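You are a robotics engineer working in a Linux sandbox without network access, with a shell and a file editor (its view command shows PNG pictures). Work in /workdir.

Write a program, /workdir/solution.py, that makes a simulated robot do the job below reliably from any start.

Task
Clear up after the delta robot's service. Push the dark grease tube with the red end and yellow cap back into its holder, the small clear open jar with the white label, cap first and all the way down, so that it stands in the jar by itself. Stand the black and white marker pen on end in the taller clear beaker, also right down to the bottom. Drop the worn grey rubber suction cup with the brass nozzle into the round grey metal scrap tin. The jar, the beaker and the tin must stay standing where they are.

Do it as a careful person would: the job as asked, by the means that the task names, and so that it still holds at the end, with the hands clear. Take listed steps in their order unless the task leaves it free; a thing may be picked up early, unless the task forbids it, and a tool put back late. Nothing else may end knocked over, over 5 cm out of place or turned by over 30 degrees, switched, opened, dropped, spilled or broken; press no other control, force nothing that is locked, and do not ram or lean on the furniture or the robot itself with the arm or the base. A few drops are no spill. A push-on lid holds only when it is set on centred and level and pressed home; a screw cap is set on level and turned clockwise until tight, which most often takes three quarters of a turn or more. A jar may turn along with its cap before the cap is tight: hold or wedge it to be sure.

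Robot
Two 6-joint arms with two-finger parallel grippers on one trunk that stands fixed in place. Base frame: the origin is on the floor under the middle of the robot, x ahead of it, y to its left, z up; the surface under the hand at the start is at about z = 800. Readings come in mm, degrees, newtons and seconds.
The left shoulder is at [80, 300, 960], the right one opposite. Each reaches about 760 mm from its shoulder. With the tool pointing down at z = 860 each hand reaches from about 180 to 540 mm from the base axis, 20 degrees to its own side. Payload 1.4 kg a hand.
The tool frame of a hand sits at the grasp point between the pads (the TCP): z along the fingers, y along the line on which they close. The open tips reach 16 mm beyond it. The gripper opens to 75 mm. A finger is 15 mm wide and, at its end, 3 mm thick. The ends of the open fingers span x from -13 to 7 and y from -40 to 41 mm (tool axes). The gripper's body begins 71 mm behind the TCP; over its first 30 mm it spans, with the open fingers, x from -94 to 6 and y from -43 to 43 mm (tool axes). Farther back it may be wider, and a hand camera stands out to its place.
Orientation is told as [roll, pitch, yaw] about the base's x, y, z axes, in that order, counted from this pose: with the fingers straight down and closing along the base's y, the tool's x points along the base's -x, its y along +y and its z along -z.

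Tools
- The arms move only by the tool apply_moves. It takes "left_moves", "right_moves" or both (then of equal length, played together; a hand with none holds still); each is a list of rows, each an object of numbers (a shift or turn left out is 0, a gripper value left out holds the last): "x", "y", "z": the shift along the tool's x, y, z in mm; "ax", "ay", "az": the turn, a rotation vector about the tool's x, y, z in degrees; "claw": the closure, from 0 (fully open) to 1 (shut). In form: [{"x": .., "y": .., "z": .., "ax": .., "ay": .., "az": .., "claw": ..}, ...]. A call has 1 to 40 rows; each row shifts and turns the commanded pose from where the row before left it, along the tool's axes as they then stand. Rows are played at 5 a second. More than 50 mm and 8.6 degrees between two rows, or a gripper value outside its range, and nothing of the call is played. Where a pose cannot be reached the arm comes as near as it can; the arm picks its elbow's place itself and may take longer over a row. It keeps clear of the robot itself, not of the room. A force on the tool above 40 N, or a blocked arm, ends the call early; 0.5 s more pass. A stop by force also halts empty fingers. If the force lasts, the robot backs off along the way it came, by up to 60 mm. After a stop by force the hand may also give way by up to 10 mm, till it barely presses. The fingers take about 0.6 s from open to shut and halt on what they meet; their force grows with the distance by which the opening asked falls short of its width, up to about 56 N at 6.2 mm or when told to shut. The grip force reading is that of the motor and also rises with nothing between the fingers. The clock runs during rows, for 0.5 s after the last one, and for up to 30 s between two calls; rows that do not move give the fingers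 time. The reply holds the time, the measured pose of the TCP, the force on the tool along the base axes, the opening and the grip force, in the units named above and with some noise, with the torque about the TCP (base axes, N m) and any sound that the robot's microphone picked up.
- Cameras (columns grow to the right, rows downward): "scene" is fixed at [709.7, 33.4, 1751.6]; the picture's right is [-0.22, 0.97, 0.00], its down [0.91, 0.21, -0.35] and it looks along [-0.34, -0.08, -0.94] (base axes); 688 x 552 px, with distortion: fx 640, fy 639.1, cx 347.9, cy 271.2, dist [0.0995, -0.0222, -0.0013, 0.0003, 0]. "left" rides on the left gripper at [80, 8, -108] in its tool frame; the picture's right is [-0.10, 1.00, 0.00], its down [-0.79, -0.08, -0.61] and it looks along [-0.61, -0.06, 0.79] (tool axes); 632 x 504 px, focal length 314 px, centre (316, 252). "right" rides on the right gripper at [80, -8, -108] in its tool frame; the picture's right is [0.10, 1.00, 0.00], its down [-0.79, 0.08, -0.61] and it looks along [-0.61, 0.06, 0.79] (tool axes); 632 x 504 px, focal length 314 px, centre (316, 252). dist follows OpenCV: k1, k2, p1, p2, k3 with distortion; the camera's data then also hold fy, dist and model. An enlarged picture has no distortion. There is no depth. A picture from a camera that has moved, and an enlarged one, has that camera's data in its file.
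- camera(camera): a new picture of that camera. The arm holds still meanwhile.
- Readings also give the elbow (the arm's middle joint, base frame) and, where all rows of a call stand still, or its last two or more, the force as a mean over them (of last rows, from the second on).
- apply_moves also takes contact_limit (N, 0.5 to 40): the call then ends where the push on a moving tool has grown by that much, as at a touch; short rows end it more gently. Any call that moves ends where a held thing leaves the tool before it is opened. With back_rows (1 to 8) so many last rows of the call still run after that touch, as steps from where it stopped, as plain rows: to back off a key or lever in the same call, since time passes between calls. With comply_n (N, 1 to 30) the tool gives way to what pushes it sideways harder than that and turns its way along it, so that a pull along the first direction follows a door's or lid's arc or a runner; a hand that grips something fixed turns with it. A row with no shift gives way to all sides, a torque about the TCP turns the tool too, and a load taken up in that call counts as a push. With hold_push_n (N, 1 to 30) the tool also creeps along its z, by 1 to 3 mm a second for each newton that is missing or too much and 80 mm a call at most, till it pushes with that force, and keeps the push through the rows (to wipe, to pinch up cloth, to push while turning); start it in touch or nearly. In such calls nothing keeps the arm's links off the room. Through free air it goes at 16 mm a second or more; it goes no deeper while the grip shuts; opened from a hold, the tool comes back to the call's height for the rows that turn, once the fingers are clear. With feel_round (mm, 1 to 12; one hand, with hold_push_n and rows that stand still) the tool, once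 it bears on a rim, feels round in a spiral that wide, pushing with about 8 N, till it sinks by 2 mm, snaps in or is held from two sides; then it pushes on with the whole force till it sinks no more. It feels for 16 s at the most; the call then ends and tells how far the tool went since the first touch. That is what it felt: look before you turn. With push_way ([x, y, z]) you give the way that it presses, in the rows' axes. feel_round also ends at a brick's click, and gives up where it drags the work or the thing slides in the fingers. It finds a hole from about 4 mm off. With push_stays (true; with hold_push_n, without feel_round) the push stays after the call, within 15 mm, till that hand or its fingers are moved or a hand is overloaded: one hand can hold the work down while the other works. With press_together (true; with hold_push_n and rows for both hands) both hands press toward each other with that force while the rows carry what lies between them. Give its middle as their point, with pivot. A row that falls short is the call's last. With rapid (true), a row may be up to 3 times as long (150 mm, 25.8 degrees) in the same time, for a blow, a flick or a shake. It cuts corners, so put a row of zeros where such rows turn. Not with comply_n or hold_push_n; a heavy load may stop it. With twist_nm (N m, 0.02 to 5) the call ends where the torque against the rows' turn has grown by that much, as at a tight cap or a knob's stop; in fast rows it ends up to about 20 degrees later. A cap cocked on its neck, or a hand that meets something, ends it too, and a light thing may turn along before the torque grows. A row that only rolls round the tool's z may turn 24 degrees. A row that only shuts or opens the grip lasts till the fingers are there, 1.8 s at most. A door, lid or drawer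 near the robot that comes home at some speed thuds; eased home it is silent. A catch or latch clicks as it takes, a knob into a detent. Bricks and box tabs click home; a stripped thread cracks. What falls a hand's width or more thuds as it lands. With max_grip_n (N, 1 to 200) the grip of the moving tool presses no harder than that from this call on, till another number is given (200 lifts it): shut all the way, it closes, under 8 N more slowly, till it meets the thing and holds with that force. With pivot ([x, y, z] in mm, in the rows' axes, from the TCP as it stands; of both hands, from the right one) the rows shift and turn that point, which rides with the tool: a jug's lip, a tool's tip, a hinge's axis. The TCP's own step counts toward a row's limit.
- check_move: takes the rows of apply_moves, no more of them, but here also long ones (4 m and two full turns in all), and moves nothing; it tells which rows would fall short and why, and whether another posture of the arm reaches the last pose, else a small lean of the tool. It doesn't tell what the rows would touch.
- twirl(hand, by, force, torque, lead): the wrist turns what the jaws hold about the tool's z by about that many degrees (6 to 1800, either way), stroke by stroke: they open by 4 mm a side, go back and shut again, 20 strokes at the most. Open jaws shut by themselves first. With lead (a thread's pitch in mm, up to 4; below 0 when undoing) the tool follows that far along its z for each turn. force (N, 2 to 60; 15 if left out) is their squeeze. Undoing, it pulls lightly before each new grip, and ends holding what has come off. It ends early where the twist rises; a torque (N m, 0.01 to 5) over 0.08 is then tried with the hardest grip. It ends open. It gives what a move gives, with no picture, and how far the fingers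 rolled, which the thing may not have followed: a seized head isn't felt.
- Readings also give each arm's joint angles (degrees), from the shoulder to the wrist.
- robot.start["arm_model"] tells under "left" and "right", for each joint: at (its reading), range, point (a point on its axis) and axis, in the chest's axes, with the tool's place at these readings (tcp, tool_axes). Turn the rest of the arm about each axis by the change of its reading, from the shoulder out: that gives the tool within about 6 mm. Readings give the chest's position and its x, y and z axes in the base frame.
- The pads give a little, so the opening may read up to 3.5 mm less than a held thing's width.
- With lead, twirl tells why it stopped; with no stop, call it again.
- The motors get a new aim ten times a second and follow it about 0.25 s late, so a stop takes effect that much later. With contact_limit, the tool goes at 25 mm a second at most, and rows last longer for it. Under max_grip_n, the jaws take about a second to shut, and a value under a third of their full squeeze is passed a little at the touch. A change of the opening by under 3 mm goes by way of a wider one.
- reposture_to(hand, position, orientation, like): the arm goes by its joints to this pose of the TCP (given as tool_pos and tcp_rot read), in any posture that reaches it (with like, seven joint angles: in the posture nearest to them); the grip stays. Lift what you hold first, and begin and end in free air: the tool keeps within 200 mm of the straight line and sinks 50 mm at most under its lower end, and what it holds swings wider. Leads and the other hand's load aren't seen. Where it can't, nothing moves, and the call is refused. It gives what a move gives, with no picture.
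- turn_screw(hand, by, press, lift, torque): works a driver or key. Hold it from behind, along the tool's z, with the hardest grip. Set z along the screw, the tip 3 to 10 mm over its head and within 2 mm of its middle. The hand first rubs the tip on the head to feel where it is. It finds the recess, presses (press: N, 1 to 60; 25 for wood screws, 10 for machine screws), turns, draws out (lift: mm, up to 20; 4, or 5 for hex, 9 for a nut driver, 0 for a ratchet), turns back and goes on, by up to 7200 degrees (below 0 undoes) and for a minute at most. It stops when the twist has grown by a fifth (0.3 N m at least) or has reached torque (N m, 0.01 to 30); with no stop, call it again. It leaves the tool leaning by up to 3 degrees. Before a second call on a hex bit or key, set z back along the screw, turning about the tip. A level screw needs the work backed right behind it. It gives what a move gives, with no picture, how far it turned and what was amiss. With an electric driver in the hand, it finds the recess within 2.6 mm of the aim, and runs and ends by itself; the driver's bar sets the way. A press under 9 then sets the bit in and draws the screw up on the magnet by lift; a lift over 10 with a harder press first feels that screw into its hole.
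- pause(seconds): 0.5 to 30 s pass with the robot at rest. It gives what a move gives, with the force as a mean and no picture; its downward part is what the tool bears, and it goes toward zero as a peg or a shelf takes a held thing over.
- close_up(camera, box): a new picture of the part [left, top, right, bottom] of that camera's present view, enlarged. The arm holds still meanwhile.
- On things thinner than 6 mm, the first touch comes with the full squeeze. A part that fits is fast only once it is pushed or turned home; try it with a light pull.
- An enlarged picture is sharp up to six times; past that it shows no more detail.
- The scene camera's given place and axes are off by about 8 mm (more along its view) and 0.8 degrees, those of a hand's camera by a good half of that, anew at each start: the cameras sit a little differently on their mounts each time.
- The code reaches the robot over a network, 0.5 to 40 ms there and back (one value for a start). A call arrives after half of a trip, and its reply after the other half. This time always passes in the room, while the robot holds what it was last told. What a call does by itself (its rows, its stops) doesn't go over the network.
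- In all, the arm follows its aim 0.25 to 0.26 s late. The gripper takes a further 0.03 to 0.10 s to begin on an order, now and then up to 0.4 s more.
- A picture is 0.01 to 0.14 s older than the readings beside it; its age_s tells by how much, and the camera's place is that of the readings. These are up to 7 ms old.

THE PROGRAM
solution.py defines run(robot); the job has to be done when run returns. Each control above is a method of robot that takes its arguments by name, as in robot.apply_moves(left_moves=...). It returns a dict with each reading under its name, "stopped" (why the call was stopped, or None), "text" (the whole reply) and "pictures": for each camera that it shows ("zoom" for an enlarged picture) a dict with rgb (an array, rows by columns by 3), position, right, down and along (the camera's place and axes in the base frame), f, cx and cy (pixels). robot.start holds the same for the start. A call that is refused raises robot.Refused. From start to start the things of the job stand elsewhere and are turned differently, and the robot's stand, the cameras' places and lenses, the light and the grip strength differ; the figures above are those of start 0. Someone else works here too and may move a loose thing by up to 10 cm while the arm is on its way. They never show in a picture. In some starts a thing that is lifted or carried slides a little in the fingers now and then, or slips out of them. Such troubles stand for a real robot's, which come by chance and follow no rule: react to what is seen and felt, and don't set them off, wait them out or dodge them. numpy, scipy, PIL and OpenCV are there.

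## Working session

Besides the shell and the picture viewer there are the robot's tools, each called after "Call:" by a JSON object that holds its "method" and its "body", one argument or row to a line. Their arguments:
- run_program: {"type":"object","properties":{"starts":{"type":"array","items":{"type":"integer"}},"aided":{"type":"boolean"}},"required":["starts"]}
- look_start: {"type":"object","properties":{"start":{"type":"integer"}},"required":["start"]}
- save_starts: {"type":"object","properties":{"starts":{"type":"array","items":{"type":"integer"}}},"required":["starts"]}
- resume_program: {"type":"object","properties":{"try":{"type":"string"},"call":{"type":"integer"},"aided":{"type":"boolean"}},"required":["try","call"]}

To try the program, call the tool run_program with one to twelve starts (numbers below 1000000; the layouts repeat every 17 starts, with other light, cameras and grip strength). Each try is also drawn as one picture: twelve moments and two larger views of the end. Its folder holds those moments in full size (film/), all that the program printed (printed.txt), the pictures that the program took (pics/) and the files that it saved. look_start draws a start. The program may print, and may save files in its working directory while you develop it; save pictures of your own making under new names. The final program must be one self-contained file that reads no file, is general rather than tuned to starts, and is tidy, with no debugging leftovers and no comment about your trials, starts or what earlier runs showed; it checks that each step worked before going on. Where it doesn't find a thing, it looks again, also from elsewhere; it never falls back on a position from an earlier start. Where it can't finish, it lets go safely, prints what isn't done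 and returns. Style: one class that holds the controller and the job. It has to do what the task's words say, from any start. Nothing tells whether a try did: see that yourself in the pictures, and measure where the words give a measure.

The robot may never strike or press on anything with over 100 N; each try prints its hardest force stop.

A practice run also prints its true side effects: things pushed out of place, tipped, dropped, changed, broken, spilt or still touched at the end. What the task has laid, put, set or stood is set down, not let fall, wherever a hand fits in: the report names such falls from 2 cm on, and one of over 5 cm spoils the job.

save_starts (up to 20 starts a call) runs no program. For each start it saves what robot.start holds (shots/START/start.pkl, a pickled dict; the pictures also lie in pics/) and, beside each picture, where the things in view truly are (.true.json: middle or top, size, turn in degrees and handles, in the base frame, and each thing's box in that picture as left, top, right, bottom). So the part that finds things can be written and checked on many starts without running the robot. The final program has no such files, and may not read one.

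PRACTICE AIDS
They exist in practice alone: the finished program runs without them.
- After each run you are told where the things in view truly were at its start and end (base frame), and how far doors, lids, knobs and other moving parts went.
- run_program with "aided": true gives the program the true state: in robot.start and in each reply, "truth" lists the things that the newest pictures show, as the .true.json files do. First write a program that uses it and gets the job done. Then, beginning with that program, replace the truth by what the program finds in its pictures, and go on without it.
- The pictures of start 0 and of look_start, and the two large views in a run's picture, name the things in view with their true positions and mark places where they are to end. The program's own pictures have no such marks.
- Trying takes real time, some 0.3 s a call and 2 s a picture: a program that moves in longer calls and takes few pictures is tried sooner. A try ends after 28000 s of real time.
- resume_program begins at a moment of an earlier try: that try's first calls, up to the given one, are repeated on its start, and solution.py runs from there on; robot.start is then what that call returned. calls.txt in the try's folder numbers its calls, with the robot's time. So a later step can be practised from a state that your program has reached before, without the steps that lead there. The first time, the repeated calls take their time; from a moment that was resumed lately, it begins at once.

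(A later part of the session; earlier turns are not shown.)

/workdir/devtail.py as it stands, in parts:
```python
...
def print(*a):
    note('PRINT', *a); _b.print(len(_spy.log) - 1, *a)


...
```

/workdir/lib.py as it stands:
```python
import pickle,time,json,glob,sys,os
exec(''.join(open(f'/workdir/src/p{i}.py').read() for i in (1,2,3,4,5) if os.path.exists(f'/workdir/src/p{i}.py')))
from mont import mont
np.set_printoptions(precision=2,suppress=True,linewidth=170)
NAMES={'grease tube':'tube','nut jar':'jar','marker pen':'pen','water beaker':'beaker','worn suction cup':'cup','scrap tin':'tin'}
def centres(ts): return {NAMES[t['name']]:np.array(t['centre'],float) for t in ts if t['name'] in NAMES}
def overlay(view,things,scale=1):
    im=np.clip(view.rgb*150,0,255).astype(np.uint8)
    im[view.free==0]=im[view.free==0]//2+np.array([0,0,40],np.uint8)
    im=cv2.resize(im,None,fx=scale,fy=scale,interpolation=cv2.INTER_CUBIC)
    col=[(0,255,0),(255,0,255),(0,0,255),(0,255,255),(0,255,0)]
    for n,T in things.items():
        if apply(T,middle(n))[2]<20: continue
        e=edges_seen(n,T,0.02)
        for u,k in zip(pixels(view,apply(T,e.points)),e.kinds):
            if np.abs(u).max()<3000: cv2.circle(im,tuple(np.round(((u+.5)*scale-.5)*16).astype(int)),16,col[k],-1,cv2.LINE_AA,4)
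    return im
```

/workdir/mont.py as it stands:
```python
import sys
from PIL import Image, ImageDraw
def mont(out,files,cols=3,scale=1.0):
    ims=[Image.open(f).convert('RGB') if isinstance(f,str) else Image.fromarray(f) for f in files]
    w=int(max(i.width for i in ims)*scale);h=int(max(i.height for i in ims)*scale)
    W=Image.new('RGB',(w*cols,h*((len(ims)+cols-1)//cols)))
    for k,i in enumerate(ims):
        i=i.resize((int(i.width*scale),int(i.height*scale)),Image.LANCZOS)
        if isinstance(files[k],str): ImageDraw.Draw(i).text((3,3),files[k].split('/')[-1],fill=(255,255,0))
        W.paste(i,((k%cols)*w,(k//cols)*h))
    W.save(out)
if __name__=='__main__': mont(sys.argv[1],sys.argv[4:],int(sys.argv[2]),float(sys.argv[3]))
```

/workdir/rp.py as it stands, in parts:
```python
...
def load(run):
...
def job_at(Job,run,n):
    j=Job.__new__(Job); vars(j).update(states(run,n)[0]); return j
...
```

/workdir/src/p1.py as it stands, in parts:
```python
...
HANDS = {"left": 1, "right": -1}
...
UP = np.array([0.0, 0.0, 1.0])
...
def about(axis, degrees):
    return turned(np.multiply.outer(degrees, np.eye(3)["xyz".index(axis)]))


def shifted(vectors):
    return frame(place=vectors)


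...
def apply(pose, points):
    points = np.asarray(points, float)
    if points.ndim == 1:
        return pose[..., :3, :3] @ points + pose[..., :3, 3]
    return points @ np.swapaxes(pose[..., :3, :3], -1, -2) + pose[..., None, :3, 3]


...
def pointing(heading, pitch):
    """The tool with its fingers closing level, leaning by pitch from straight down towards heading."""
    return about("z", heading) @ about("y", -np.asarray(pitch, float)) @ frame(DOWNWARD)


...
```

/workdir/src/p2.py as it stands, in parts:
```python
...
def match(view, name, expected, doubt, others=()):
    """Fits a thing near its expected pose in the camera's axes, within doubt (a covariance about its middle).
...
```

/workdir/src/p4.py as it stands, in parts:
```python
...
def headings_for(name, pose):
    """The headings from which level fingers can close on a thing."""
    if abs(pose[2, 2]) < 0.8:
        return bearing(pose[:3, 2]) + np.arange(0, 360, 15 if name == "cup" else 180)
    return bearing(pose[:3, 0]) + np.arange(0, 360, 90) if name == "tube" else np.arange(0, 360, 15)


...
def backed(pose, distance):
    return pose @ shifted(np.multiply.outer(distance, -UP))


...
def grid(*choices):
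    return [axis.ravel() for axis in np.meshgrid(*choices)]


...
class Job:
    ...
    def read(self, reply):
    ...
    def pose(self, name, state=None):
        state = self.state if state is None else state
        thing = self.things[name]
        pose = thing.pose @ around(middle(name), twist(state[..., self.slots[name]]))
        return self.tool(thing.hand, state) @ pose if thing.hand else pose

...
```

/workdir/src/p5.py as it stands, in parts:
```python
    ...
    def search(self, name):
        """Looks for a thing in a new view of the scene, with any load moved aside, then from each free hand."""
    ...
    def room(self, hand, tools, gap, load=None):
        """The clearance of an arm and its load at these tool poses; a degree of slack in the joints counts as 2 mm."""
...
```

```bash
cd /workdir && cat > sh.sh <<'E'
#!/bin/bash
# sh.sh run from to : notes between call numbers
awk -v a=$2 -v b=$3 '/^#/{n=substr($1,2)+0} n>=a&&n<=b' runs/$1/notes.txt | cut -c1-${4:-170}
E
chmod +x sh.sh; echo 15; grep -n -E "RELEASE|INSIDE" runs/012_start15/notes.txt | head -8; echo 16; ./sh.sh 012_start16 112 122; echo 17; ./sh.sh 012_start17 52 66; echo 18; ./sh.sh 012_start18 26 76
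```

```text
15
118:RELEASE tube err [-0.9 -3.4  0.9] tilt 0/0 truth [481.0, 119.0, 879.0] holder err [ 0.4 -4.1 -0. ] tilt 0/0
132:INSIDE tube True err [-1.9 -3.8  0.1] tilt 3/0
215:RELEASE pen err [ 0.8 -6.7  0.1] tilt 0/90 truth [480.0, 6.0, 872.0] holder err [-0.2 -5.4 -0.1] tilt 0/0
228:INSIDE pen True err [ 0.2 -6.   0.7] tilt 0/90
311:RELEASE cup err [ 0.7 -7.2  0.6] tilt 20/19 truth [699.0, -31.0, 880.0] holder err [ 1.  -7.3  0.2] tilt 0/0
322:INSIDE cup False err [-10.3 -13.2  42.6] tilt 20/0
382:INSIDE cup False 
446:INSIDE cup False 
16
#112 move right 2 rows t 129.3 pos [ 509.9 -209.7  858.1] F [-1.5 -0.7 -0.3] gap 75.0 0.0  
#113 move right 2 rows t 130.3 pos [ 509.1 -209.9  859.3] F [-3.9 -0.7 -1.6] gap 75.0 0.0  
     reached right off [ 1.3  1.8  1.6 -0.3  0.4  0.2] lead [-0.9 -0.4 -0.1  0.1  0.  -0. ]
#114 camera {'camera': 'right'}
     learn right jar 0.51/0.35 tin 0.62/0.51 pen 0.70/0.64 beaker 0.52/0.72
     check right there cup 0.48/1.00 cup+ 0.54/1.00 err [-6.1 -1.7  0.1] tilt 0/0
#115 move right 5 rows t 132.2 pos [ 516.1 -199.   842.2] F [-1.3 -0.3  0.8] gap 75.0 0.1  
#116 move right 2 rows t 133.1 pos [ 513.  -199.9  832.5] F [ 0.1 -0.5  0.6] gap 75.0 0.2  
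#117 move right 2 rows t 134.1 pos [ 512.8 -199.5  832.5] F [-0.1 -0.5  1.3] gap 75.0 0.2  
#118 move right 2 rows t 135.0 pos [ 512.8 -199.5  832.5] F [-0.4 -0.8  0.9] gap 75.0 0.1  
     reached right off [ 0.5  0.6  1.1 -0.1  0.1  0. ] lead [ 0.9  1.3  3.9 -0.5  0.1 -0. ]
#119 camera {'camera': 'right'}
     learn right jar 0.46/0.32 tin 0.66/0.54 pen 0.64/0.53 beaker 0.53/0.38
     check right gone cup 0.44/1.00 cup+ 0.44/1.00 err [-6.1 -1.8  0.1] tilt 0/0
PRINT TROUBLE the cup is no longer where it was
#120 move right 8 rows t 137.5 pos [ 504.2 -215.9  883.1] F [ 0.1  1.1 -2.6] gap 75.0 0.0  
     reached right off [ 2.8  4.5 12.6 -1.6  1.   0.5] lead [-3.7 -3.1 -8.3  1.  -1.  -0.7]
#121 move right 15 rows t 141.1 pos [ 259.7 -278.4 1030.6] F [-0.4 -1.2  2. ] gap 75.0 0.1  
     reached right off [-0.4  2.2 -1.8 -0.2  0.4 -0.2] lead [ 0.4 -1.2  1.6  0.2 -0.4  0.1]
#122 camera {'camera': 'scene'}
     check scene there jar 0.79/1.00 jar+ 0.79/1.00 err [-5.2  1.6  0.2] tilt 0/0
     check scene there tin 0.79/1.00 tin+ 0.80/1.00 err [-2.5 -1.  -0. ] tilt 0/0
     check scene there cup 0.88/1.00 cup+ 0.88/1.00 err [-6.1 -1.7  0.1] tilt 0/0
     check scene there beaker 0.92/1.00 beaker+ 0.92/1.00 err [-4.3  0.7 -0.5] tilt 1/0
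GRASP cup {'cost': 19.2, 'hand': 'right', 'heading': 75.0, 'pitch': 20.0, 'hold': 30.0, 'gap': 74.0} [[ 16.3  20.  -70.   46. ]] err [-6.1 -1.8  0.1] tilt 0/0
17
#52 move left 2 rows t 54.9 pos [479.1  12.7 917.8] F [1.1 0.1 1.3] gap 15.8 21.0  
#53 move left 2 rows t 55.8 pos [477.8  12.8 914.9] F [ 0.6 -0.4  0.1] gap 15.8 21.0  
#54 move left 2 rows t 56.7 pos [478.   13.  914.8] F [0.4 0.5 0.4] gap 15.8 21.2  
     reached left off [ 1.3  0.1  1.   0.1 -0.  -0. ] lead [-3.4 -2.2  1.2  0.3 -0.6 -0.2]
#55 move left 4 rows t 58.0 pos [479.2  11.8 914.6] F [-0.1 -0.7  2.3] gap 15.8 21.3  
     reached left off [-5.  -0.3 -3.3 -0.1 -0.5 -0.1] lead [ 1.8 -1.9  4.4  0.3 -0.1 -0.1]
#56 camera {'camera': 'left'}
     check left there tube 0.43/0.56 tube+ 0.32/0.77 err [-1.6  3.7  0.3] tilt 1/1
RELEASE tube err [-1.6  3.7  0.3] tilt 1/1 truth [481.0, 17.0, 879.0] holder err [-1.4  2.   0.1] tilt 0/0
#57 move left 4 rows t 59.7 pos [480.5  11.1 914.5] F [ 0.8 -0.4  1.9] gap 45.9 0.0  
#58 move left 8 rows t 61.8 pos [450.9  26.6 961.6] F [ 3.  -1.6 -2.4] gap 45.9 0.0  
     reached left off [ 2.1 -1.1  6.5  0.3 -0.  -0.1] lead [ 0.7 -1.  -3.2  0.   0.3 -0. ]
#59 move left 17 rows t 65.8 pos [ 258.   279.3 1027.1] F [ 1.3 -1.1  1.6] gap 74.9 0.0  
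     reached left off [-1.8  1.2 -0.8 -0.5 -0.   0.1] lead [ 2.1 -1.4  0.6  0.5  0.  -0.1]
#60 camera {'camera': 'scene'}
     check scene there jar 0.81/0.98 jar+ 0.81/0.98 err [-1.4  2.   0.1] tilt 0/0
     check scene there tin 0.73/1.00 tin+ 0.73/1.00 err [ 0.7  1.2 -0. ] tilt 0/0
     check scene there cup 0.90/1.00 cup+ 0.90/1.00 err [-0.3  0.6  0.1] tilt 0/0
     check scene there pen 0.77/1.00 pen+ 0.78/1.00 err [-0.7  0.8 -0.2] tilt 90/0
     check scene there beaker 0.83/1.00 beaker+ 0.83/1.00 err [-0.4  1.7 -0.2] tilt 0/0
#61 close_up {'camera': 'scene', 'box': [284, 277, 443, 404]}
     cands tube []
#62 close_up {'camera': 'left', 'box': [187, 70, 335, 189]}
     cands tube []
#63 close_up {'camera': 'right', 'box': [320, 76, 458, 185]}
     cands tube []
INSIDE tube False err [-3.6  3.7  0.3] tilt 1/0
#64 camera {'camera': 'scene'}
     check scene there jar 0.82/1.00 jar+ 0.82/1.00 err [-1.4  2.   0.1] tilt 0/0
     check scene there tin 0.73/1.00 tin+ 0.73/1.00 err [ 0.8  1.3 -0. ] tilt 0/0
     check scene there cup 0.90/1.00 cup+ 0.90/1.00 err [-0.3  0.6  0.1] tilt 0/0
     check scene there pen 0.77/1.00 pen+ 0.78/1.00 err [-0.7  0.9 -0.2] tilt 90/0
     cands tube []
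     cands tube [(0.42, 764, 113, 819), (0.41, 788, -386, 818), (0.41, 765, 107, 811)]
#65 close_up {'camera': 'scene', 'box': [252, 371, 477, 552]}
     confirm tube True [764.7 113.7 815.3] err [282.2  97.4 -63.7] tilt 90/0
     check scene there beaker 0.83/1.00 beaker+ 0.83/1.00 err [-0.4  1.7 -0.3] tilt 0/0
PRINT TROUBLE neither hand can get at the tube
#66 camera {'camera': 'scene'}
     check scene there jar 0.82/1.00 jar+ 0.82/1.00 err [-1.4  2.1  0.1] tilt 0/0
     check scene there tin 0.73/1.00 tin+ 0.73/1.00 err [ 0.8  1.3 -0. ] tilt 0/0
     check scene there cup 0.90/1.00 cup+ 0.90/1.00 err [-0.3  0.7  0.1] tilt 0/0
     check scene there pen 0.77/1.00 pen+ 0.78/1.00 err [-0.7  0.9 -0.2] tilt 90/0
     check scene there tube 0.57/0.36 tube+ 0.57/0.36 err [282.2  97.4 -63.7] tilt 90/0
     check scene there beaker 0.83/1.00 beaker+ 0.83/1.00 err [-0.4  1.7 -0.3] tilt 0/0
PRINT TROUBLE neither hand can get at the tube
18
#26 move left 5 rows t 27.6 pos [423.6 201.1 913.6] F [3.5 1.4 0.1] gap 43.0 0.2  
#27 move left 2 rows t 28.6 pos [417.7 201.2 906.2] F [4.2 1.8 0.6] gap 43.0 0.0  
#28 move left 2 rows t 29.5 pos [417.2 200.5 906. ] F [-1.6  0.7 -0.5] gap 43.0 0.1  
#29 move left 2 rows t 30.4 pos [420.3 199.3 909. ] F [-3.  -0.4 -1.9] gap 43.0 0.0  
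     reached left off [-2.1  0.9 -0.7 -0.2  0.   0.2] lead [ 0.1  0.6 -0.1  0.2  0.6  0.1]
#30 camera {'camera': 'left'}
     learn left jar 0.71/0.72 cup 0.70/0.70 pen 0.78/0.89 beaker 0.35/0.64 tin 0.77/1.00
     check left there tube 0.72/0.93 tube+ 0.71/0.93 err [0.1 3.2 0. ] tilt 0/0
#31 move left 3 rows t 31.9 pos [418.9 199.8 908.6] F [-2.5  0.5  0.1] gap 43.0 0.1  
#32 move left 2 rows t 32.9 pos [419.6 200.6 908.5] F [-0.6 -0.8  0.5] gap 43.0 0.0  
#33 move left 2 rows t 33.8 pos [420.1 200.8 907.3] F [ 1.6 -1.5  1. ] gap 43.0 0.0  
#34 move left 2 rows t 34.7 pos [418.7 199.8 905.5] F [0.2 0.9 0.1] gap 43.0 0.1  
     reached left off [ 0.7 -0.3  1.1 -0.   0.2 -0. ] lead [ 1.1 -1.   2.3  0.5 -0.3 -0.3]
#35 move left 4 rows t 37.1 pos [418.5 200.  905.5] F [-0.3  0.2  0.8] gap 25.0 0.0  
#36 move left 4 rows t 38.9 pos [418.6 199.8 905.7] F [-1.7 -0.5  0.2] gap 16.0 21.2  
#37 move left 5 rows t 41.0 pos [416.3 199.5 931.7] F [ 2.4 -0.2 -1.6] gap 10.7 24.4  
     reached left off [ 5.6 -2.5  7.1  1.3  0.1 -1. ] lead [-4.6  1.2 -4.5 -0.8 -0.2  1. ]
#38 camera {'camera': 'left'}
     check left moved tube 0.17/0.62 tube+ 0.51/0.68 err [-0.1 15.9 10.4] tilt 5/0
#39 move left 21 rows t 46.1 pos [ 486.1   69.4 1020.9] F [-0.6  1.9  1.2] gap 5.7 25.4  
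     reached left off [-2.5  1.1 -8.3  0.  -0.4  0.1] lead [ 2.3 -1.4  8.3 -0.   0.4 -0.1]
#40 camera {'camera': 'left'}
     check left gone tube 0.07/0.61 tube+ 0.28/0.46 err [-0.2 -1.  34.3] tilt 0/1
     learn left cup 0.68/1.00 beaker 0.63/1.00 tin 0.81/0.55
     check left hidden  err [0.5 2.7 0. ] tilt 0/0
#41 camera {'camera': 'right'}
     learn right cup 0.80/1.00 pen 0.81/1.00 tube 0.28/0.58 beaker 0.45/1.00 tin 0.78/1.00
     check right there jar 0.53/1.00 jar+ 0.53/1.00 err [0.7 2.4 0.1] tilt 0/0
#42 camera {'camera': 'scene'}
     learn scene cup 0.87/1.00 pen 0.74/0.70 tube 0.33/0.50 beaker 0.89/1.00 tin 0.68/1.00
     check scene there jar 0.63/0.75 jar+ 0.63/0.75 err [0.7 2.4 0.1] tilt 0/0
#43 move left 3 rows t 48.2 pos [ 485.2   66.9 1006.4] F [ 0.1 -0.1  0.6] gap 5.7 25.9  
     reached left off [ 4.5  1.   5.5 -0.1  0.8  0.1] lead [-2.  -2.8  2.5  0.2 -0.5 -0.4]
#44 move left 4 rows t 49.5 pos [486.5  65.3 991.9] F [ 2.2 -0.3  1.3] gap 5.7 25.6  
#45 move left 2 rows t 50.5 pos [486.   65.5 989.9] F [ 5.2 -2.8  0. ] gap 5.7 25.4  
#46 move left 2 rows t 51.4 pos [484.8  65.7 993. ] F [ 1.3  0.1 -3.3] gap 5.7 25.4  
#47 move left 2 rows t 52.3 pos [485.   65.7 997.7] F [-2.2  1.1 -3.9] gap 5.7 25.0  
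     reached left off [-0.4 -0.5 -1.2  0.   0.  -0.1] lead [-8.4 -3.  -9.9  0.4 -2.   0.3]
#48 camera {'camera': 'left'}
     check left hidden tube 0.05/0.59 tube+ 0.17/0.48 err [ 2.2  0.1 34.5] tilt 0/1
     learn left cup 0.64/1.00 beaker 0.57/1.00 tin 0.74/0.44
     check left hidden  err [0.6 2.4 0.1] tilt 0/0
#49 camera {'camera': 'right'}
     learn right cup 0.79/1.00 pen 0.82/1.00 tube 0.43/0.63 beaker 0.44/1.00 tin 0.79/1.00
     check right there jar 0.50/1.00 jar+ 0.50/1.00 err [0.6 2.3 0.1] tilt 0/0
#50 camera {'camera': 'scene'}
     learn scene cup 0.87/1.00 pen 0.75/0.70 tube 0.44/0.45 beaker 0.89/1.00 tin 0.68/1.00
     check scene there jar 0.62/0.65 jar+ 0.62/0.65 err [0.6 2.4 0.1] tilt 0/0
#51 move left 7 rows t 55.2 pos [484.1  65.3 968.8] F [ 4.1 -1.8  0.3] gap 5.7 25.6  
#52 move left 2 rows t 56.1 pos [485.   64.5 967.7] F [ 3.1 -2.9 -0.1] gap 5.7 25.0  
#53 move left 2 rows t 57.1 pos [485.1  64.7 964.6] F [ 3.5 -1.8 -0.4] gap 5.7 25.6  
     reached left off [-0.1 -0.7 -0.2  0.2 -0.4 -0. ] lead [-4.8 -0.7 -3.1  0.1 -1.   0.3]
#54 camera {'camera': 'left'}
     check left gone tube 0.05/0.61 tube+ 0.14/0.47 err [ 2.5  0.6 33.4] tilt 0/1
     learn left cup 0.62/1.00 beaker 0.66/1.00 tin 0.69/0.33
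     check left there jar 0.80/0.40 jar+ 0.80/0.40 err [0.4 2.5 0.1] tilt 0/0
#55 camera {'camera': 'right'}
     learn right cup 0.78/1.00 pen 0.82/1.00 tube 0.35/0.58 beaker 0.44/1.00 tin 0.80/1.00
     check right there jar 0.56/0.83 jar+ 0.57/0.83 err [0.4 2.4 0.1] tilt 0/0
#56 camera {'camera': 'scene'}
     learn scene cup 0.87/1.00 pen 0.74/0.88 tube 0.27/0.44 beaker 0.89/1.00 tin 0.68/1.00
     check scene there jar 0.69/0.52 jar+ 0.69/0.52 err [0.4 2.5 0.1] tilt 0/0
#57 move left 7 rows t 60.0 pos [502.9  55.9 956.6] F [ 5.5 -2.7  5.9] gap 5.5 25.4  
     reached left off [-33.   -0.5 -13.1   0.   -6.1   0.3] lead [29.6  0.7  6.6  0.1  5.1 -0.2]
PRINT TROUBLE the left arm did not get where it should: it fell short
#58 move left 10 rows t 62.5 pos [ 497.7   58.7 1035.2] F [-10.2   5.   -7.1] gap 5.7 25.3  
     reached left off [12.3 -0.3  5.5  0.2  2.4 -0. ] lead [-2.4  0.4  0.7 -0.  -0.4 -0.1]
#59 camera {'camera': 'scene'}
     check scene gone jar 0.02/0.60 jar+ 0.64/0.32 err [11.4 -2.5  0.1] tilt 0/0
     cands jar []
     check scene there tin 0.68/1.00 tin+ 0.68/1.00 err [3.3 0.9 0. ] tilt 0/0
     check scene there cup 0.87/1.00 cup+ 0.88/1.00 err [1.1 0.1 0.1] tilt 0/0
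     check scene there pen 0.75/0.67 pen+ 0.79/0.67 err [ 1.3  1.3 -0.3] tilt 90/0
     check scene there beaker 0.89/1.00 beaker+ 0.89/1.00 err [ 2.   1.2 -0.2] tilt 0/0
#60 move left 20 rows t 67.2 pos [ 411.2  188.5 1043.2] F [-3.3 -0.4 -4.1] gap 5.5 25.3  ['left hand out of reach, approached as far as the arm can: row 18 (row 18: joint
     reached left off [-0.3 -8.9  7.8 -1.8  2.1 -3. ] lead [-0. -0. -0. -0.  0.  0.]
PRINT TROUBLE the left arm did not get where it should: left hand out of reach, approached as far as the arm can
#61 move left 3 rows t 68.3 pos [ 411.7  188.5 1043.6] F [-3.   0.2 -3.3] gap 5.5 25.2  
     reached left off [ 0.3  0.5  0.6  0.  -0.  -0. ] lead [-0.3 -0.5 -0.6  0.   0.  -0. ]
#62 camera {'camera': 'scene'}
     cands jar [(0.77, 469, 77, 833)]
#63 close_up {'camera': 'scene', 'box': [318, 278, 456, 388]}
     confirm jar True [469.4  77.5 834. ] err [0.2 2.4 0. ] tilt 0/0
     check scene there tin 0.68/1.00 tin+ 0.68/1.00 err [3.3 0.9 0. ] tilt 0/0
     check scene there cup 0.87/1.00 cup+ 0.88/1.00 err [1.1 0.1 0.1] tilt 0/0
     check scene there pen 0.74/1.00 pen+ 0.75/1.00 err [ 1.3  1.2 -0.3] tilt 90/0
     check scene there beaker 0.89/1.00 beaker+ 0.89/1.00 err [ 2.   1.2 -0.2] tilt 0/0
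#64 camera {'camera': 'left'}
     check left hidden tube 0.12/0.58 tube+ 0.36/0.48 err [  1.5 -13.8  27.7] tilt 2/17
#65 move left 22 rows t 74.2 pos [ 470.    71.  1012.5] F [-5.   1.7 -4.1] gap 5.5 25.1  
     reached left off [ 4.1 -2.1 -1.9  0.8  0.8  0. ] lead [-4.2  2.   1.8 -0.8 -0.8 -0. ]
#66 camera {'camera': 'left'}
     check left hidden tube 0.05/0.58 tube+ 0.16/0.47 err [15.8 -4.2 29.5] tilt 1/15
     learn left cup 0.72/1.00 beaker 0.65/1.00 tin 0.75/0.48
     check left hidden  err [-0.7  2.3  0. ] tilt 0/0
#67 camera {'camera': 'right'}
     learn right cup 0.79/1.00 pen 0.80/1.00 tube 0.10/0.61 beaker 0.44/1.00 tin 0.81/1.00
     check right there jar 0.52/1.00 jar+ 0.53/1.00 err [-0.7  3.3  0. ] tilt 0/0
#68 camera {'camera': 'scene'}
     learn scene cup 0.88/1.00 pen 0.74/0.95 tube 0.00/0.51 beaker 0.89/1.00 tin 0.68/1.00
     check scene there jar 0.65/0.82 jar+ 0.67/0.82 err [-0.5  3.2  0. ] tilt 0/0
#69 move left 3 rows t 76.5 pos [ 477.2   71.  1014. ] F [-2.1  1.8 -0.3] gap 5.5 25.2  
     reached left off [-1.2  0.4 -0.3  0.1 -0.1 -0.2] lead [-2.8  1.7  1.9 -0.8 -0.8  0. ]
#70 move left 5 rows t 78.0 pos [479.6  69.8 997.8] F [-2.   0.8 -0.4] gap 5.5 25.3  
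#71 move left 2 rows t 79.0 pos [479.4  69.6 997.9] F [ 3.6 -2.2  1.5] gap 5.5 25.3  
#72 move left 2 rows t 79.9 pos [479.1  69.9 997.6] F [ 1.5 -0.3  1.3] gap 5.5 25.6  
#73 move left 2 rows t 80.8 pos [478.7  70.1 997.8] F [ 7.6 -4.2  4.1] gap 5.5 25.2  
     reached left off [-3.   0.5  0.1 -0.1 -0.8 -0.1] lead [11.1  0.3  0.2 -0.6  1.9  0.2]
#74 camera {'camera': 'left'}
     check left hidden tube 0.03/0.57 tube+ 0.24/0.51 err [13.7 -4.8 29.5] tilt 1/14
     learn left cup 0.67/1.00 beaker 0.52/1.00 tin 0.77/0.45
     check left hidden jar+ 0.64/0.25 err [-15.5   8.2   0. ] tilt 0/1
#75 camera {'camera': 'right'}
     learn right cup 0.79/1.00 pen 0.79/1.00 tube 0.13/0.66 beaker 0.40/1.00 tin 0.81/1.00
     check right moved jar 0.11/1.00 jar+ 0.52/1.00 err [0.8 3.7 0.1] tilt 0/1
#76 camera {'camera': 'scene'}
     learn scene cup 0.88/1.00 pen 0.75/0.86 tube 0.06/0.48 beaker 0.89/1.00 tin 0.68/1.00
     check scene there jar 0.68/0.80 jar+ 0.68/0.80 err [0.1 2.8 0.3] tilt 0/1
PRINT TROUBLE the jar is no longer where it was
```

```bash
cd /workdir && cat > t34.py <<'E'
from lib import *
import rp,re
def pic(run,n):
    L=rp.load(run); p=list(L[n][2]['pictures'].values())[0]; return cv2.resize(cv2.imread(p['file']),(560,448))
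n15=int(re.findall(r"#(\d+) close_up[^\n]*\nINSIDE cup",open('runs/012_start15/notes.txt').read())[0])
ims=[pic('012_start15',n15),pic('012_start16',119),pic('012_start18',40),pic('012_start17',61),pic('012_start17',62),pic('012_start17',63)]
cv2.imwrite('tmp/a.png',np.vstack([np.hstack(ims[:3]),np.hstack(ims[3:])])); print(n15)
E
python3 t34.py
```

```text
138
```

View /workdir/tmp/a.png

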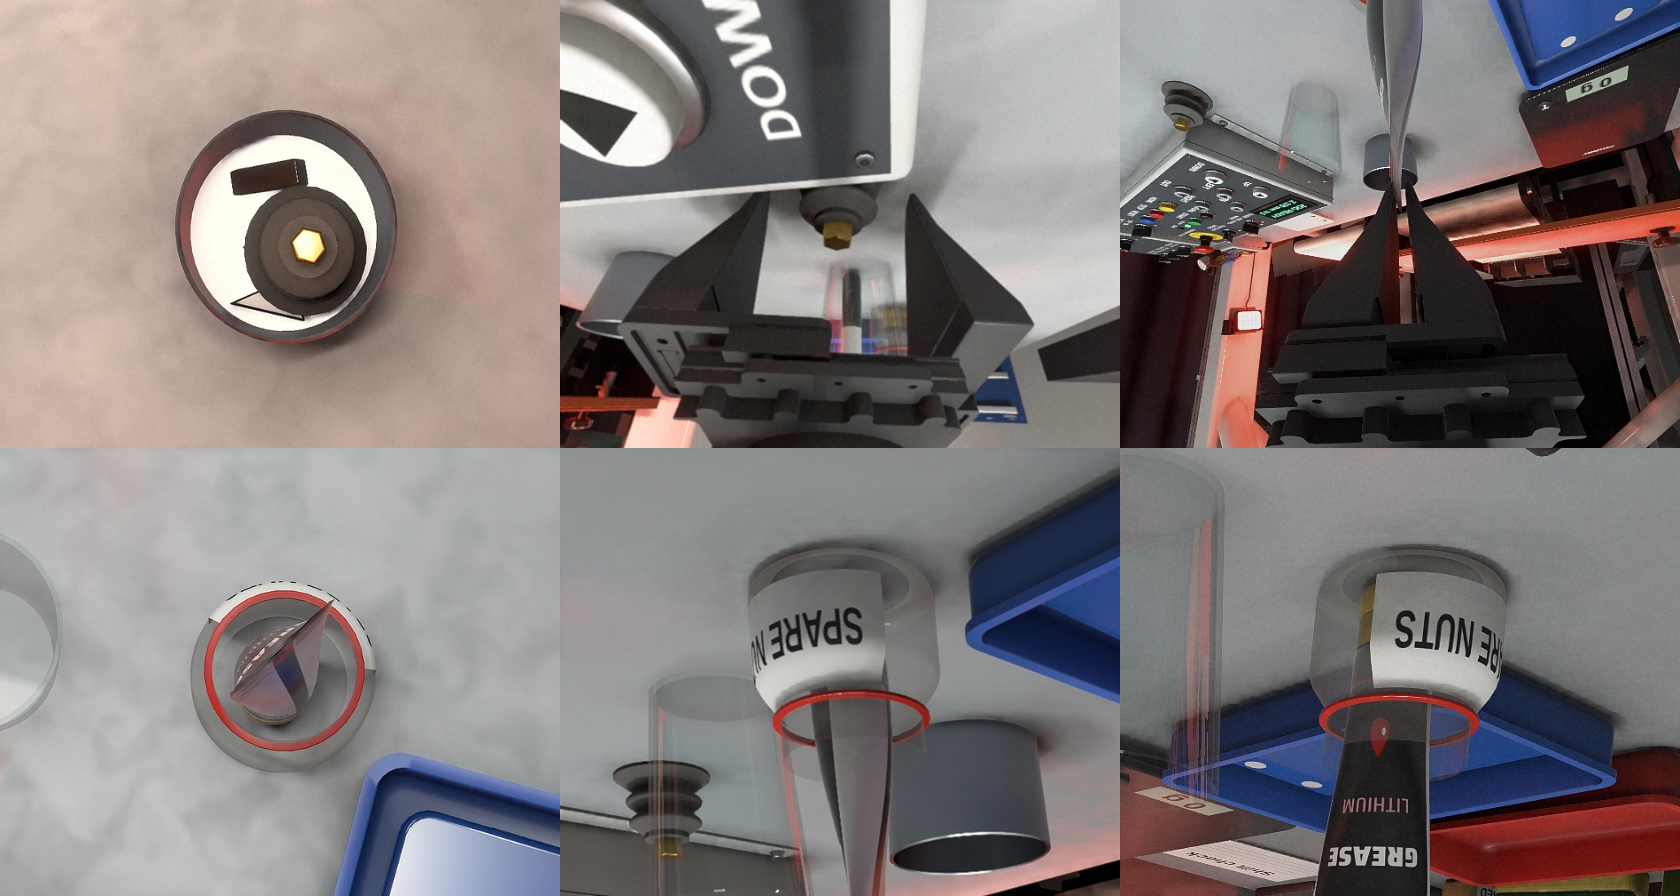

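```bash
cd /workdir && cat > t35.py <<'E'
from lib import *
import rp,re
for run in sorted(os.listdir('runs')):
    if run[:3]<'008' or not os.path.exists(f'runs/{run}/log.pkl'): continue
    t=open(f'runs/{run}/notes.txt').read().split('\n')
    held=None; out=[]; gap=None;n=0
    for l in t:
        m=re.match(r'#(\d+)',l)
        if m: n=int(m[1])
        if l.startswith('GRASP'): name=l.split()[1]; hand=re.search(r"'hand': '(\w+)",l)[1]; held=None
        m=re.search(r'move (\w+).*gap ([\d.]+) ([\d.]+)',l)
        if m:
            gap=float(m[2])
            if float(m[3])>10 and not held: held=name; out.append(f'\n  {name} g{gap}')
            if float(m[3])<3: held=None
        m=re.match(r'\s+check (\w+) (\w+) (tube|pen|cup) ([\d.]+)/([\d.]+) (?:\w+\+ ([\d.]+)/[\d.]+ )?err (\[.*\])',l)
        if m and held==m[3]: out.append(f"{n}:{'' if m[2]=='there' else m[2].upper()} g{gap:.0f} {m[4][1:]}/{m[5][1:]} z{float(m[7][1:-1].split()[2]):.0f} |")
    print(run,' '.join(out))
E
python3 t35.py | cut -c1-260
```

```text
008_start1 
  tube g15.8 30: g16 .60/.90 z2 | 32: g16 .56/.90 z4 | 38: g16 .52/.92 z3 | 45: g16 .54/.92 z3 | 49:HIDDEN g16 .31/.53 z3 | 
  pen g19.4 69: g19 .66/.57 z0 | 72: g19 .68/.56 z0 | 78: g19 .72/.57 z1 | 83: g19 .69/.56 z-0 | 87: g19 .67/.56 z-0 | 
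  cup g46.2 109: g46 .68/.97 z1 | 111:GONE g46 .42/.97 z-2 | 119: g46 .49/.95 z1 | 126:MOVED g46 .45/.69 z-1 | 133: g46 .61/.61 z-1 |
008_start2 
  tube g15.9 34: g16 .59/.91 z2 | 36: g16 .56/.91 z3 | 44: g16 .57/.93 z3 | 49: g16 .50/.92 z3 | 53:HIDDEN g16 .29/.54 z3 | 
  pen g19.2 73: g19 .75/.58 z1 | 76: g19 .71/.59 z3 | 83: g19 .70/.57 z2 | 90: g19 .74/.58 z2 | 94: g19 .58/.57 z2 | 
  cup g47.7 119: g48 .59/.97 z0 | 121: g48 .64/.97 z2 | 129: g48 .69/.97 z1 | 134: g48 .62/.83 z1 | 138: g48 .63/.85 z0 |
008_start3 
  tube g15.7 32:MOVED g10 .19/.80 z12 | 34:MOVED g10 .50/.91 z4 | 39: g10 .57/.94 z0 | 46: g10 .43/.90 z-0 | 50:HIDDEN g10 .36/.50 z-1 | 
  pen g19.2 71: g19 .76/.58 z1 | 
  pen g18.5 90: g18 .65/.50 z1 | 92: g18 .69/.50 z-1 | 100: g18 .71/.50 z-2 | 105: g18 .73/.49 z-2 | 109: g18 .70/.50 z-2 | 
  cup g46.9 132: g47 .67/.96 z-0 | 134:GONE g47 .41/.96 z1 | 142:GONE g47 .38/.97 z1 | 149:GONE g47 .39/.69 z-0 | 154:GONE g47 .40/.71 z1 |
008_start4 
  tube g15.6 32:GONE g10 .24/.71 z26 | 
  tube g16.4 50: g16 .56/.87 z2 | 52: g16 .52/.91 z2 | 59: g16 .58/.93 z3 | 64: g16 .55/.92 z3 | 68:HIDDEN g16 .29/.52 z2 | 
  pen g19.1 88: g19 .74/.58 z0 | 91: g19 .71/.61 z3 | 99: g19 .75/.58 z2 | 104: g19 .75/.60 z2 | 108: g19 .63/.60 z1 | 
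  cup g47.2 129: g47 .53/.93 z1 | 131:GONE g47 .40/.93 z2 | 137:GONE g47 .44/.92 z0 | 143:GONE g47 .30/.68 z-0 | 147:GONE g47 .30/.69 z-0 |
008_start5 
  tube g16.0 32: g16 .59/.92 z3 | 34: g16 .55/.92 z4 | 42: g16 .58/.93 z4 | 47: g16 .55/.93 z4 | 51:HIDDEN g16 .40/.56 z4 | 
  pen g19.4 
  pen g17.1 93: g17 .67/.53 z-0 | 96: g17 .65/.50 z-0 | 104: g17 .65/.50 z-0 | 111:MOVED g17 .63/.51 z-0 | 115: g17 .70/.52 z-0 | 
  cup g46.4 139: g46 .64/.98 z1 | 141: g46 .48/.99 z1 | 149: g46 .54/.98 z1 | 156: g46 .55/.66 z1 | 163: g46 .53/.69 z0 |
008_start6 
  tube g15.6 31: g16 .57/.92 z2 | 33: g16 .57/.91 z2 | 40: g16 .58/.93 z4 | 47: g16 .52/.93 z4 | 51: g16 .43/.52 z3 | 
  pen g19.5 75: g20 .70/.59 z1 | 78: g20 .72/.57 z0 | 86: g20 .73/.57 z0 | 91: g20 .72/.59 z-0 | 95: g20 .66/.58 z-1 |
009_start8 
  pen g16.8 
  pen g18.2 
  pen g21.2 
  pen g21.8 
  pen g41.0 
  pen g48.8 
  pen g45.8
010_start12 
  pen g20.1 
  pen g40.1 
  pen g41.0
011_start10 
  tube g15.8 29:MOVED g12 .20/.77 z3 | 31: g12 .54/.93 z1 | 38:MOVED g10 .16/.85 z3 | 43: g10 .54/.83 z2 | 49: g10 .55/.52 z-0 | 
  pen g16.0 
  pen g16.0 96: g16 .67/.53 z0 | 98: g16 .74/.54 z1 | 104: g16 .75/.55 z-0 | 108: g16 .78/.55 z0 | 113: g16 .82/.55 z-1 | 
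  cup g44.5 136: g44 .62/.97 z1 | 138:GONE g44 .35/.97 z0 | 146:GONE g44 .42/.97 z2 | 153: g44 .50/.64 z-0 | 159: g44 .50/.70 z0 |
011_start11 
  tube g14.4 35: g14 .51/.62 z1 | 37: g14 .66/.61 z0 | 43: g14 .63/.61 z1 | 50: g14 .66/.62 z1 | 58: g14 .63/.54 z1 | 
  pen g16.0 81: g16 .84/.54 z0 | 83: g16 .72/.52 z0 | 91: g16 .70/.52 z-1 | 96: g16 .75/.51 z1 | 104: g16 .81/.52 z0 | 
  cup g42.9 129: g43 .67/.96 z0 | 131: g42 .60/.94 z-1 | 137: g42 .62/.94 z0 | 141: g42 .59/.70 z1 | 148: g42 .60/.73 z-0 |
011_start13 
  tube g15.8 30: g16 .70/.95 z-0 | 32: g16 .59/.95 z0 | 40: g16 .56/.95 z3 | 47: g16 .58/.95 z2 | 55:HIDDEN g16 .36/.57 z1 | 
  pen g19.2 76: g19 .78/.58 z2 | 79: g19 .70/.58 z0 | 85: g19 .73/.57 z0 | 89: g19 .73/.57 z0 | 94: g19 .61/.56 z-0 | 
  cup g43.8 116: g44 .63/.96 z2 | 118: g44 .51/.96 z1 | 124: g44 .54/.96 z1 | 131: g44 .51/.63 z1 | 138: g44 .52/.72 z2 |
011_start14 
  tube g16.3 29: g16 .74/.96 z0 | 31: g16 .63/.95 z1 | 37: g16 .63/.95 z2 | 42: g16 .64/.96 z1 | 50:HIDDEN g16 .41/.56 z1 | 
  pen g19.4 
  pen g16.0 88: g16 .68/.55 z1 | 90: g16 .77/.54 z2 | 96: g16 .75/.54 z2 | 101: g16 .79/.54 z1 | 106: g16 .79/.54 z1 | 
  cup g46.9 129: g47 .65/.97 z1 | 131: g46 .50/.97 z0 | 137: g46 .56/.97 z1 | 143: g46 .50/.86 z1 | 147: g46 .49/.85 z2 |
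011_start4 
  tube g16.0 29: g16 .76/.95 z0 | 31:MOVED g15 .39/.90 z-2 | 38: g15 .63/.92 z0 | 45: g15 .61/.92 z-1 | 51: g15 .46/.57 z-1 | 
  pen g19.5 84: g20 .71/.59 z-0 | 87: g19 .72/.58 z3 | 93: g19 .70/.59 z2 | 97: g19 .67/.59 z2 | 102: g19 .62/.59 z-0 | 
  cup g43.3 119: g43 .67/.96 z1 | 121:GONE g42 .29/.94 z4 | 129: g41 .45/.92 z2 | 136: g41 .53/.66 z1 | 141: g41 .50/.68 z1 |
011_start6 
  tube g15.9 29: g16 .70/.95 z1 | 31: g16 .59/.95 z0 | 39: g16 .62/.94 z2 | 46: g16 .59/.95 z0 | 52: g16 .42/.54 z1 | 
  pen g19.4 77: g19 .73/.58 z0 | 80: g19 .68/.57 z0 | 86: g19 .74/.58 z0 | 93: g19 .72/.58 z1 | 99: g19 .65/.58 z-0 | 
  cup g43.6 124: g44 .65/.96 z1 | 126: g44 .48/.97 z1 | 132: g44 .50/.98 z1 | 137: g44 .57/.61 z1 | 144: g44 .55/.61 z1 |
011_start7 
011_start8 
  tube g16.2 32: g16 .56/.95 z1 | 34: g16 .55/.94 z-1 | 39: g16 .57/.95 z2 | 46: g16 .53/.96 z0 | 51:GONE g16 .26/.82 z0 | 
  pen g16.0 74: g16 .72/.52 z1 | 76: g16 .71/.54 z1 | 82: g16 .70/.53 z0 | 86: g16 .68/.54 z0 | 91: g16 .68/.55 z-0 | 
  cup g43.5 112: g44 .72/.96 z0 | 114: g44 .50/.95 z0 | 122: g44 .54/.96 z1 | 128: g43 .54/.63 z-0 | 135: g43 .54/.60 z-1 |
011_start9 
  tube g15.9 29: g16 .75/.95 z1 | 31: g16 .60/.96 z0 | 37: g16 .60/.95 z1 | 44: g16 .60/.95 z0 | 50: g16 .48/.55 z0 | 
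  pen g19.6 79: g20 .71/.56 z0 | 82: g20 .70/.57 z-1 | 87: g20 .70/.56 z-0 | 92: g20 .70/.57 z-1 | 98: g20 .65/.56 z-1 | 
  cup g43.7 121: g44 .63/.98 z1 | 123:GONE g44 .44/.98 z1 | 131: g44 .46/.98 z2 | 138: g44 .61/.63 z-0 | 145: g44 .60/.68 z-0 |
012_start15 
  tube g16.1 31: g16 .55/.94 z1 | 33:MOVED g15 .44/.92 z2 | 40: g15 .59/.95 z1 | 45: g15 .61/.96 z1 | 51:GONE g15 .38/.82 z1 | 
  pen g16.0 71: g16 .70/.55 z-0 | 73: g16 .80/.52 z0 | 79: g16 .79/.51 z0 | 83: g16 .70/.51 z1 | 91: g16 .76/.53 z0 | 
  cup g42.7 112: g43 .64/.98 z0 | 114:GONE g43 .41/.96 z1 | 120:GONE g43 .42/.97 z0 | 127:MOVED g43 .46/.69 z-2 | 133: g43 .52/.67 z1 |
012_start16 
  tube g16.0 29: g16 .71/.92 z1 | 31: g16 .59/.89 z1 | 39: g16 .59/.92 z1 | 44: g16 .58/.90 z-1 | 52: g16 .45/.56 z1 | 
  pen g16.0 76: g16 .82/.54 z1 | 78: g16 .77/.53 z4 | 84: g16 .81/.53 z4 | 91: g16 .78/.53 z5 | 99: g16 .77/.54 z4 |
012_start17 
  tube g15.8 31: g16 .68/.95 z1 | 33: g16 .61/.93 z0 | 41: g16 .58/.95 z0 | 48: g16 .60/.94 z1 | 56: g16 .43/.56 z0 | 
  pen g15.8 86: g16 .71/.56 z1 | 88: g16 .84/.57 z2 | 95: g16 .84/.57 z1 | 99: g16 .84/.55 z1 | 104: g16 .86/.55 z-1 | 
  cup g44.6 128: g45 .70/.97 z0 | 130: g45 .53/.97 z-0 | 137: g45 .51/.98 z1 | 144: g45 .61/.67 z1 | 149: g45 .60/.69 z-0 |
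012_start18 
  tube g16.0 38:MOVED g11 .17/.62 z10 | 40:GONE g6 .07/.61 z34 | 48:HIDDEN g6 .05/.59 z34 | 54:GONE g6 .05/.61 z33 | 64:HIDDEN g6 .12/.58 z28 | 66:HIDDEN g6 .05/.58 z30 | 74:HIDDEN g6 .03/.57 z30 | 79:HIDDEN g6 .07/.59 z28 | 81:HIDDEN g6 .03/.60 z29 | 89:HIDDE
  pen g19.5 144: g20 .72/.58 z1 | 147: g19 .67/.58 z3 | 152: g19 .68/.58 z1 | 159: g19 .68/.58 z2 | 166: g19 .66/.59 z0 | 
  cup g43.0 189: g43 .63/.97 z1 | 191:GONE g42 .29/.96 z0 | 199:GONE g42 .42/.94 z4 | 204:HIDDEN g42 .43/.49 z5 | 211: g42 .47/.48 z3 |
012_start19 
  tube g15.8 29: g16 .71/.86 z1 | 31: g16 .52/.86 z1 | 39: g16 .53/.86 z0 | 46: g16 .57/.87 z1 | 53: g16 .42/.57 z0 | 
  pen g19.4 74: g19 .77/.60 z0 | 77: g19 .66/.58 z-0 | 83: g19 .74/.56 z-1 | 88: g19 .71/.58 z-1 | 96: g19 .66/.57 z-1 | 
  cup g42.1 118: g42 .61/.96 z1 | 120:GONE g42 .30/.97 z-2 | 125:GONE g42 .37/.96 z0 | 132:GONE g42 .38/.71 z0 | 139:GONE g42 .42/.68 z1 |
012_start20 
  tube g16.0 29: g16 .75/.95 z1 | 31: g16 .64/.95 z0 | 37: g16 .67/.96 z1 | 44: g16 .56/.96 z1 | 52: g16 .48/.55 z-0 | 
  pen g19.5 75: g20 .72/.60 z1 | 78: g19 .71/.57 z2 | 84: g19 .68/.57 z2 | 88: g19 .73/.58 z1 | 96: g19 .69/.60 z-0 | 
  cup g43.5 124: g44 .73/.96 z0 | 126:GONE g44 .42/.96 z0 | 134:GONE g44 .39/.96 z1 | 141:HIDDEN g44 .31/.53 z1 | 148:HIDDEN g44 .30/.54 z1 |
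012_start21 
  tube g16.2 30: g16 .66/.94 z-0 | 32: g15 .50/.94 z4 | 40: g15 .60/.96 z2 | 45: g15 .60/.95 z1 | 50:HIDDEN g15 .41/.55 z1 | 
  pen g15.8 77: g16 .61/.55 z3 | 79: g16 .78/.60 z4 | 87: g16 .73/.59 z3 | 92: g16 .73/.59 z1 | 97: g16 .75/.58 z0 | 
  cup g43.9 115: g44 .67/.96 z1 | 117:GONE g44 .43/.97 z1 | 122: g44 .47/.96 z0 | 126:GONE g44 .43/.72 z0 | 133: g44 .46/.70 z1 |
012_start22 
  tube g16.1 31: g16 .67/.95 z-0 | 33: g16 .61/.95 z-0 | 41:MOVED g15 .44/.95 z0 | 47: g15 .59/.95 z0 | 52:HIDDEN g15 .37/.56 z1 | 
  pen g19.5 75: g19 .74/.54 z-0 | 
  cup g43.4 103: g43 .66/.96 z0 | 105:GONE g43 .42/.97 z0 | 111: g43 .46/.97 z0 | 115:GONE g43 .40/.76 z0 | 119:GONE g43 .39/.74 z1 |
012_start25 
  tube g16.1 31: g16 .62/.95 z1 | 33: g16 .61/.93 z-0 | 41: g16 .58/.95 z3 | 48: g16 .54/.94 z1 | 54:GONE g16 .33/.81 z2 | 
  pen g16.0 75: g16 .76/.51 z1 | 77: g16 .67/.52 z1 | 83: g16 .64/.51 z0 | 90: g16 .65/.52 z2 | 96: g16 .67/.51 z-0 | 
  cup g44.5 121: g44 .71/.97 z1 | 123: g44 .51/.98 z-0 | 129: g44 .56/.97 z1 | 133: g44 .61/.71 z1 | 140: g44 .59/.66 z0 |
012_start7 
  tube g15.8 27: g16 .59/.94 z1 | 29: g16 .54/.94 z0 | 37: g16 .53/.95 z1 | 44: g16 .47/.95 z2 | 50:GONE g16 .22/.81 z2 | 
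  pen g19.5 72: g20 .78/.59 z1 | 75: g19 .69/.59 z-3 | 83: g19 .69/.59 z1 | 88: g19 .72/.59 z1 | 94: g19 .76/.59 z-0 | 
  cup g41.4 122: g41 .67/.94 z0 | 124:MOVED g41 .53/.95 z2 | 130: g41 .64/.94 z0 | 137: g41 .61/.68 z1 | 141: g41 .61/.68 z1 |
```

```bash
cd /workdir && cat > t36.py <<'E'
from lib import *
import rp
j=rp.job_at(Job,'012_start22',81)
name='pen'; pose=j.pose(name); print(pose, {n:j.pose(n)[:3,3] for n in j.things})
for hand in HANDS:
  for roll in (-25,-12,0,12,25):
    res=[]
    for hold in (5,18,40,68,95,117,130):
        heading,pitch=grid(headings_for(name,pose),np.arange(-60,71,5))
        tool=shifted(apply(pose,hold*UP))@about('z',heading)@about('x',roll)@pointing(0,pitch)
        tool=backed(tool,8/-tool[:,2,2]*0+8)
        r=j.room(hand,backed(tool,[[0],[25],[70]]),28).min(0); i=r.argmax()
        res.append(f'{r[i]:5.1f}({heading[i]:.0f},{pitch[i]})')
    print(hand,roll,*res)
E
python3 t36.py; cp runs/012_start22/film/11*.png tmp/a.png; ls runs/012_start22/film
```

```text
[[ -0.74   0.    -0.67 581.99]
 [ -0.67  -0.     0.74 -75.61]
 [  0.     1.     0.   809.  ]
 [  0.     0.     0.     1.  ]] {'jar': array([474.08,  69.09, 800.03]), 'tin': array([724.41, -79.97, 800.06]), 'cup': array([ 564.24, -165.16,  800.05]), 'tube': array([476.93,  66.5 , 803.68]), 'beaker': array([590.56, -22.7 , 799.97]), 'pen': array([581.99, -75.61, 809.  ])}
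left -25 -15.3(312,0) -15.3(312,0) -15.3(312,35) -15.3(312,0)  -9.4(312,25) -10.2(312,20) -15.3(312,5)
left -12 -15.3(312,-5) -15.3(312,-5) -15.3(312,-5)  -8.7(312,25)  -9.3(312,20) -10.3(312,20) -12.9(312,15)
left 0 -15.3(312,-10) -15.3(312,-10) -14.9(312,30) -11.6(312,25)  -8.0(312,25) -10.0(312,15)  -8.3(312,10)
left 12 -14.8(312,35) -11.0(312,50) -13.4(312,45)  -9.0(312,20)  -1.6(312,30)  -1.3(312,20)   0.6(312,10)
left 25  -6.4(312,35)  -6.7(312,30)  -5.3(312,25)   2.1(312,30)   5.3(312,20)   5.7(312,10)   3.1(312,10)
right -25  -3.0(132,20)  -4.9(132,25)  -4.8(132,-10)   5.0(132,5)   5.7(132,10)   5.2(132,25)   1.5(132,40)
right -12  -9.2(132,10)  -9.9(132,0)  -8.2(132,5)  -2.9(132,0)   0.3(132,15)  -0.2(132,25)  -3.7(132,30)
right 0 -14.8(132,-60) -14.8(132,-60) -14.8(132,-60) -14.8(132,-55) -14.8(132,-45) -14.8(132,-35) -14.8(132,-30)
right 12  -8.9(312,20)  -8.2(312,10)  -9.4(312,10)  -9.0(312,5)  -1.6(312,30)  -1.3(312,20)   0.6(312,10)
right 25   0.4(312,10)  -3.2(312,-15)  -5.3(312,20)   2.1(312,30)   5.3(312,20)   5.7(312,10)   5.3(312,5)
00_0s.png
01_15s.png
02_27s.png
03_47s.png
04_63s.png
05_71s.png
06_97s.png
07_99s.png
08_100s.png
09_125s.png
10_142s.png
11_143s.png
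```

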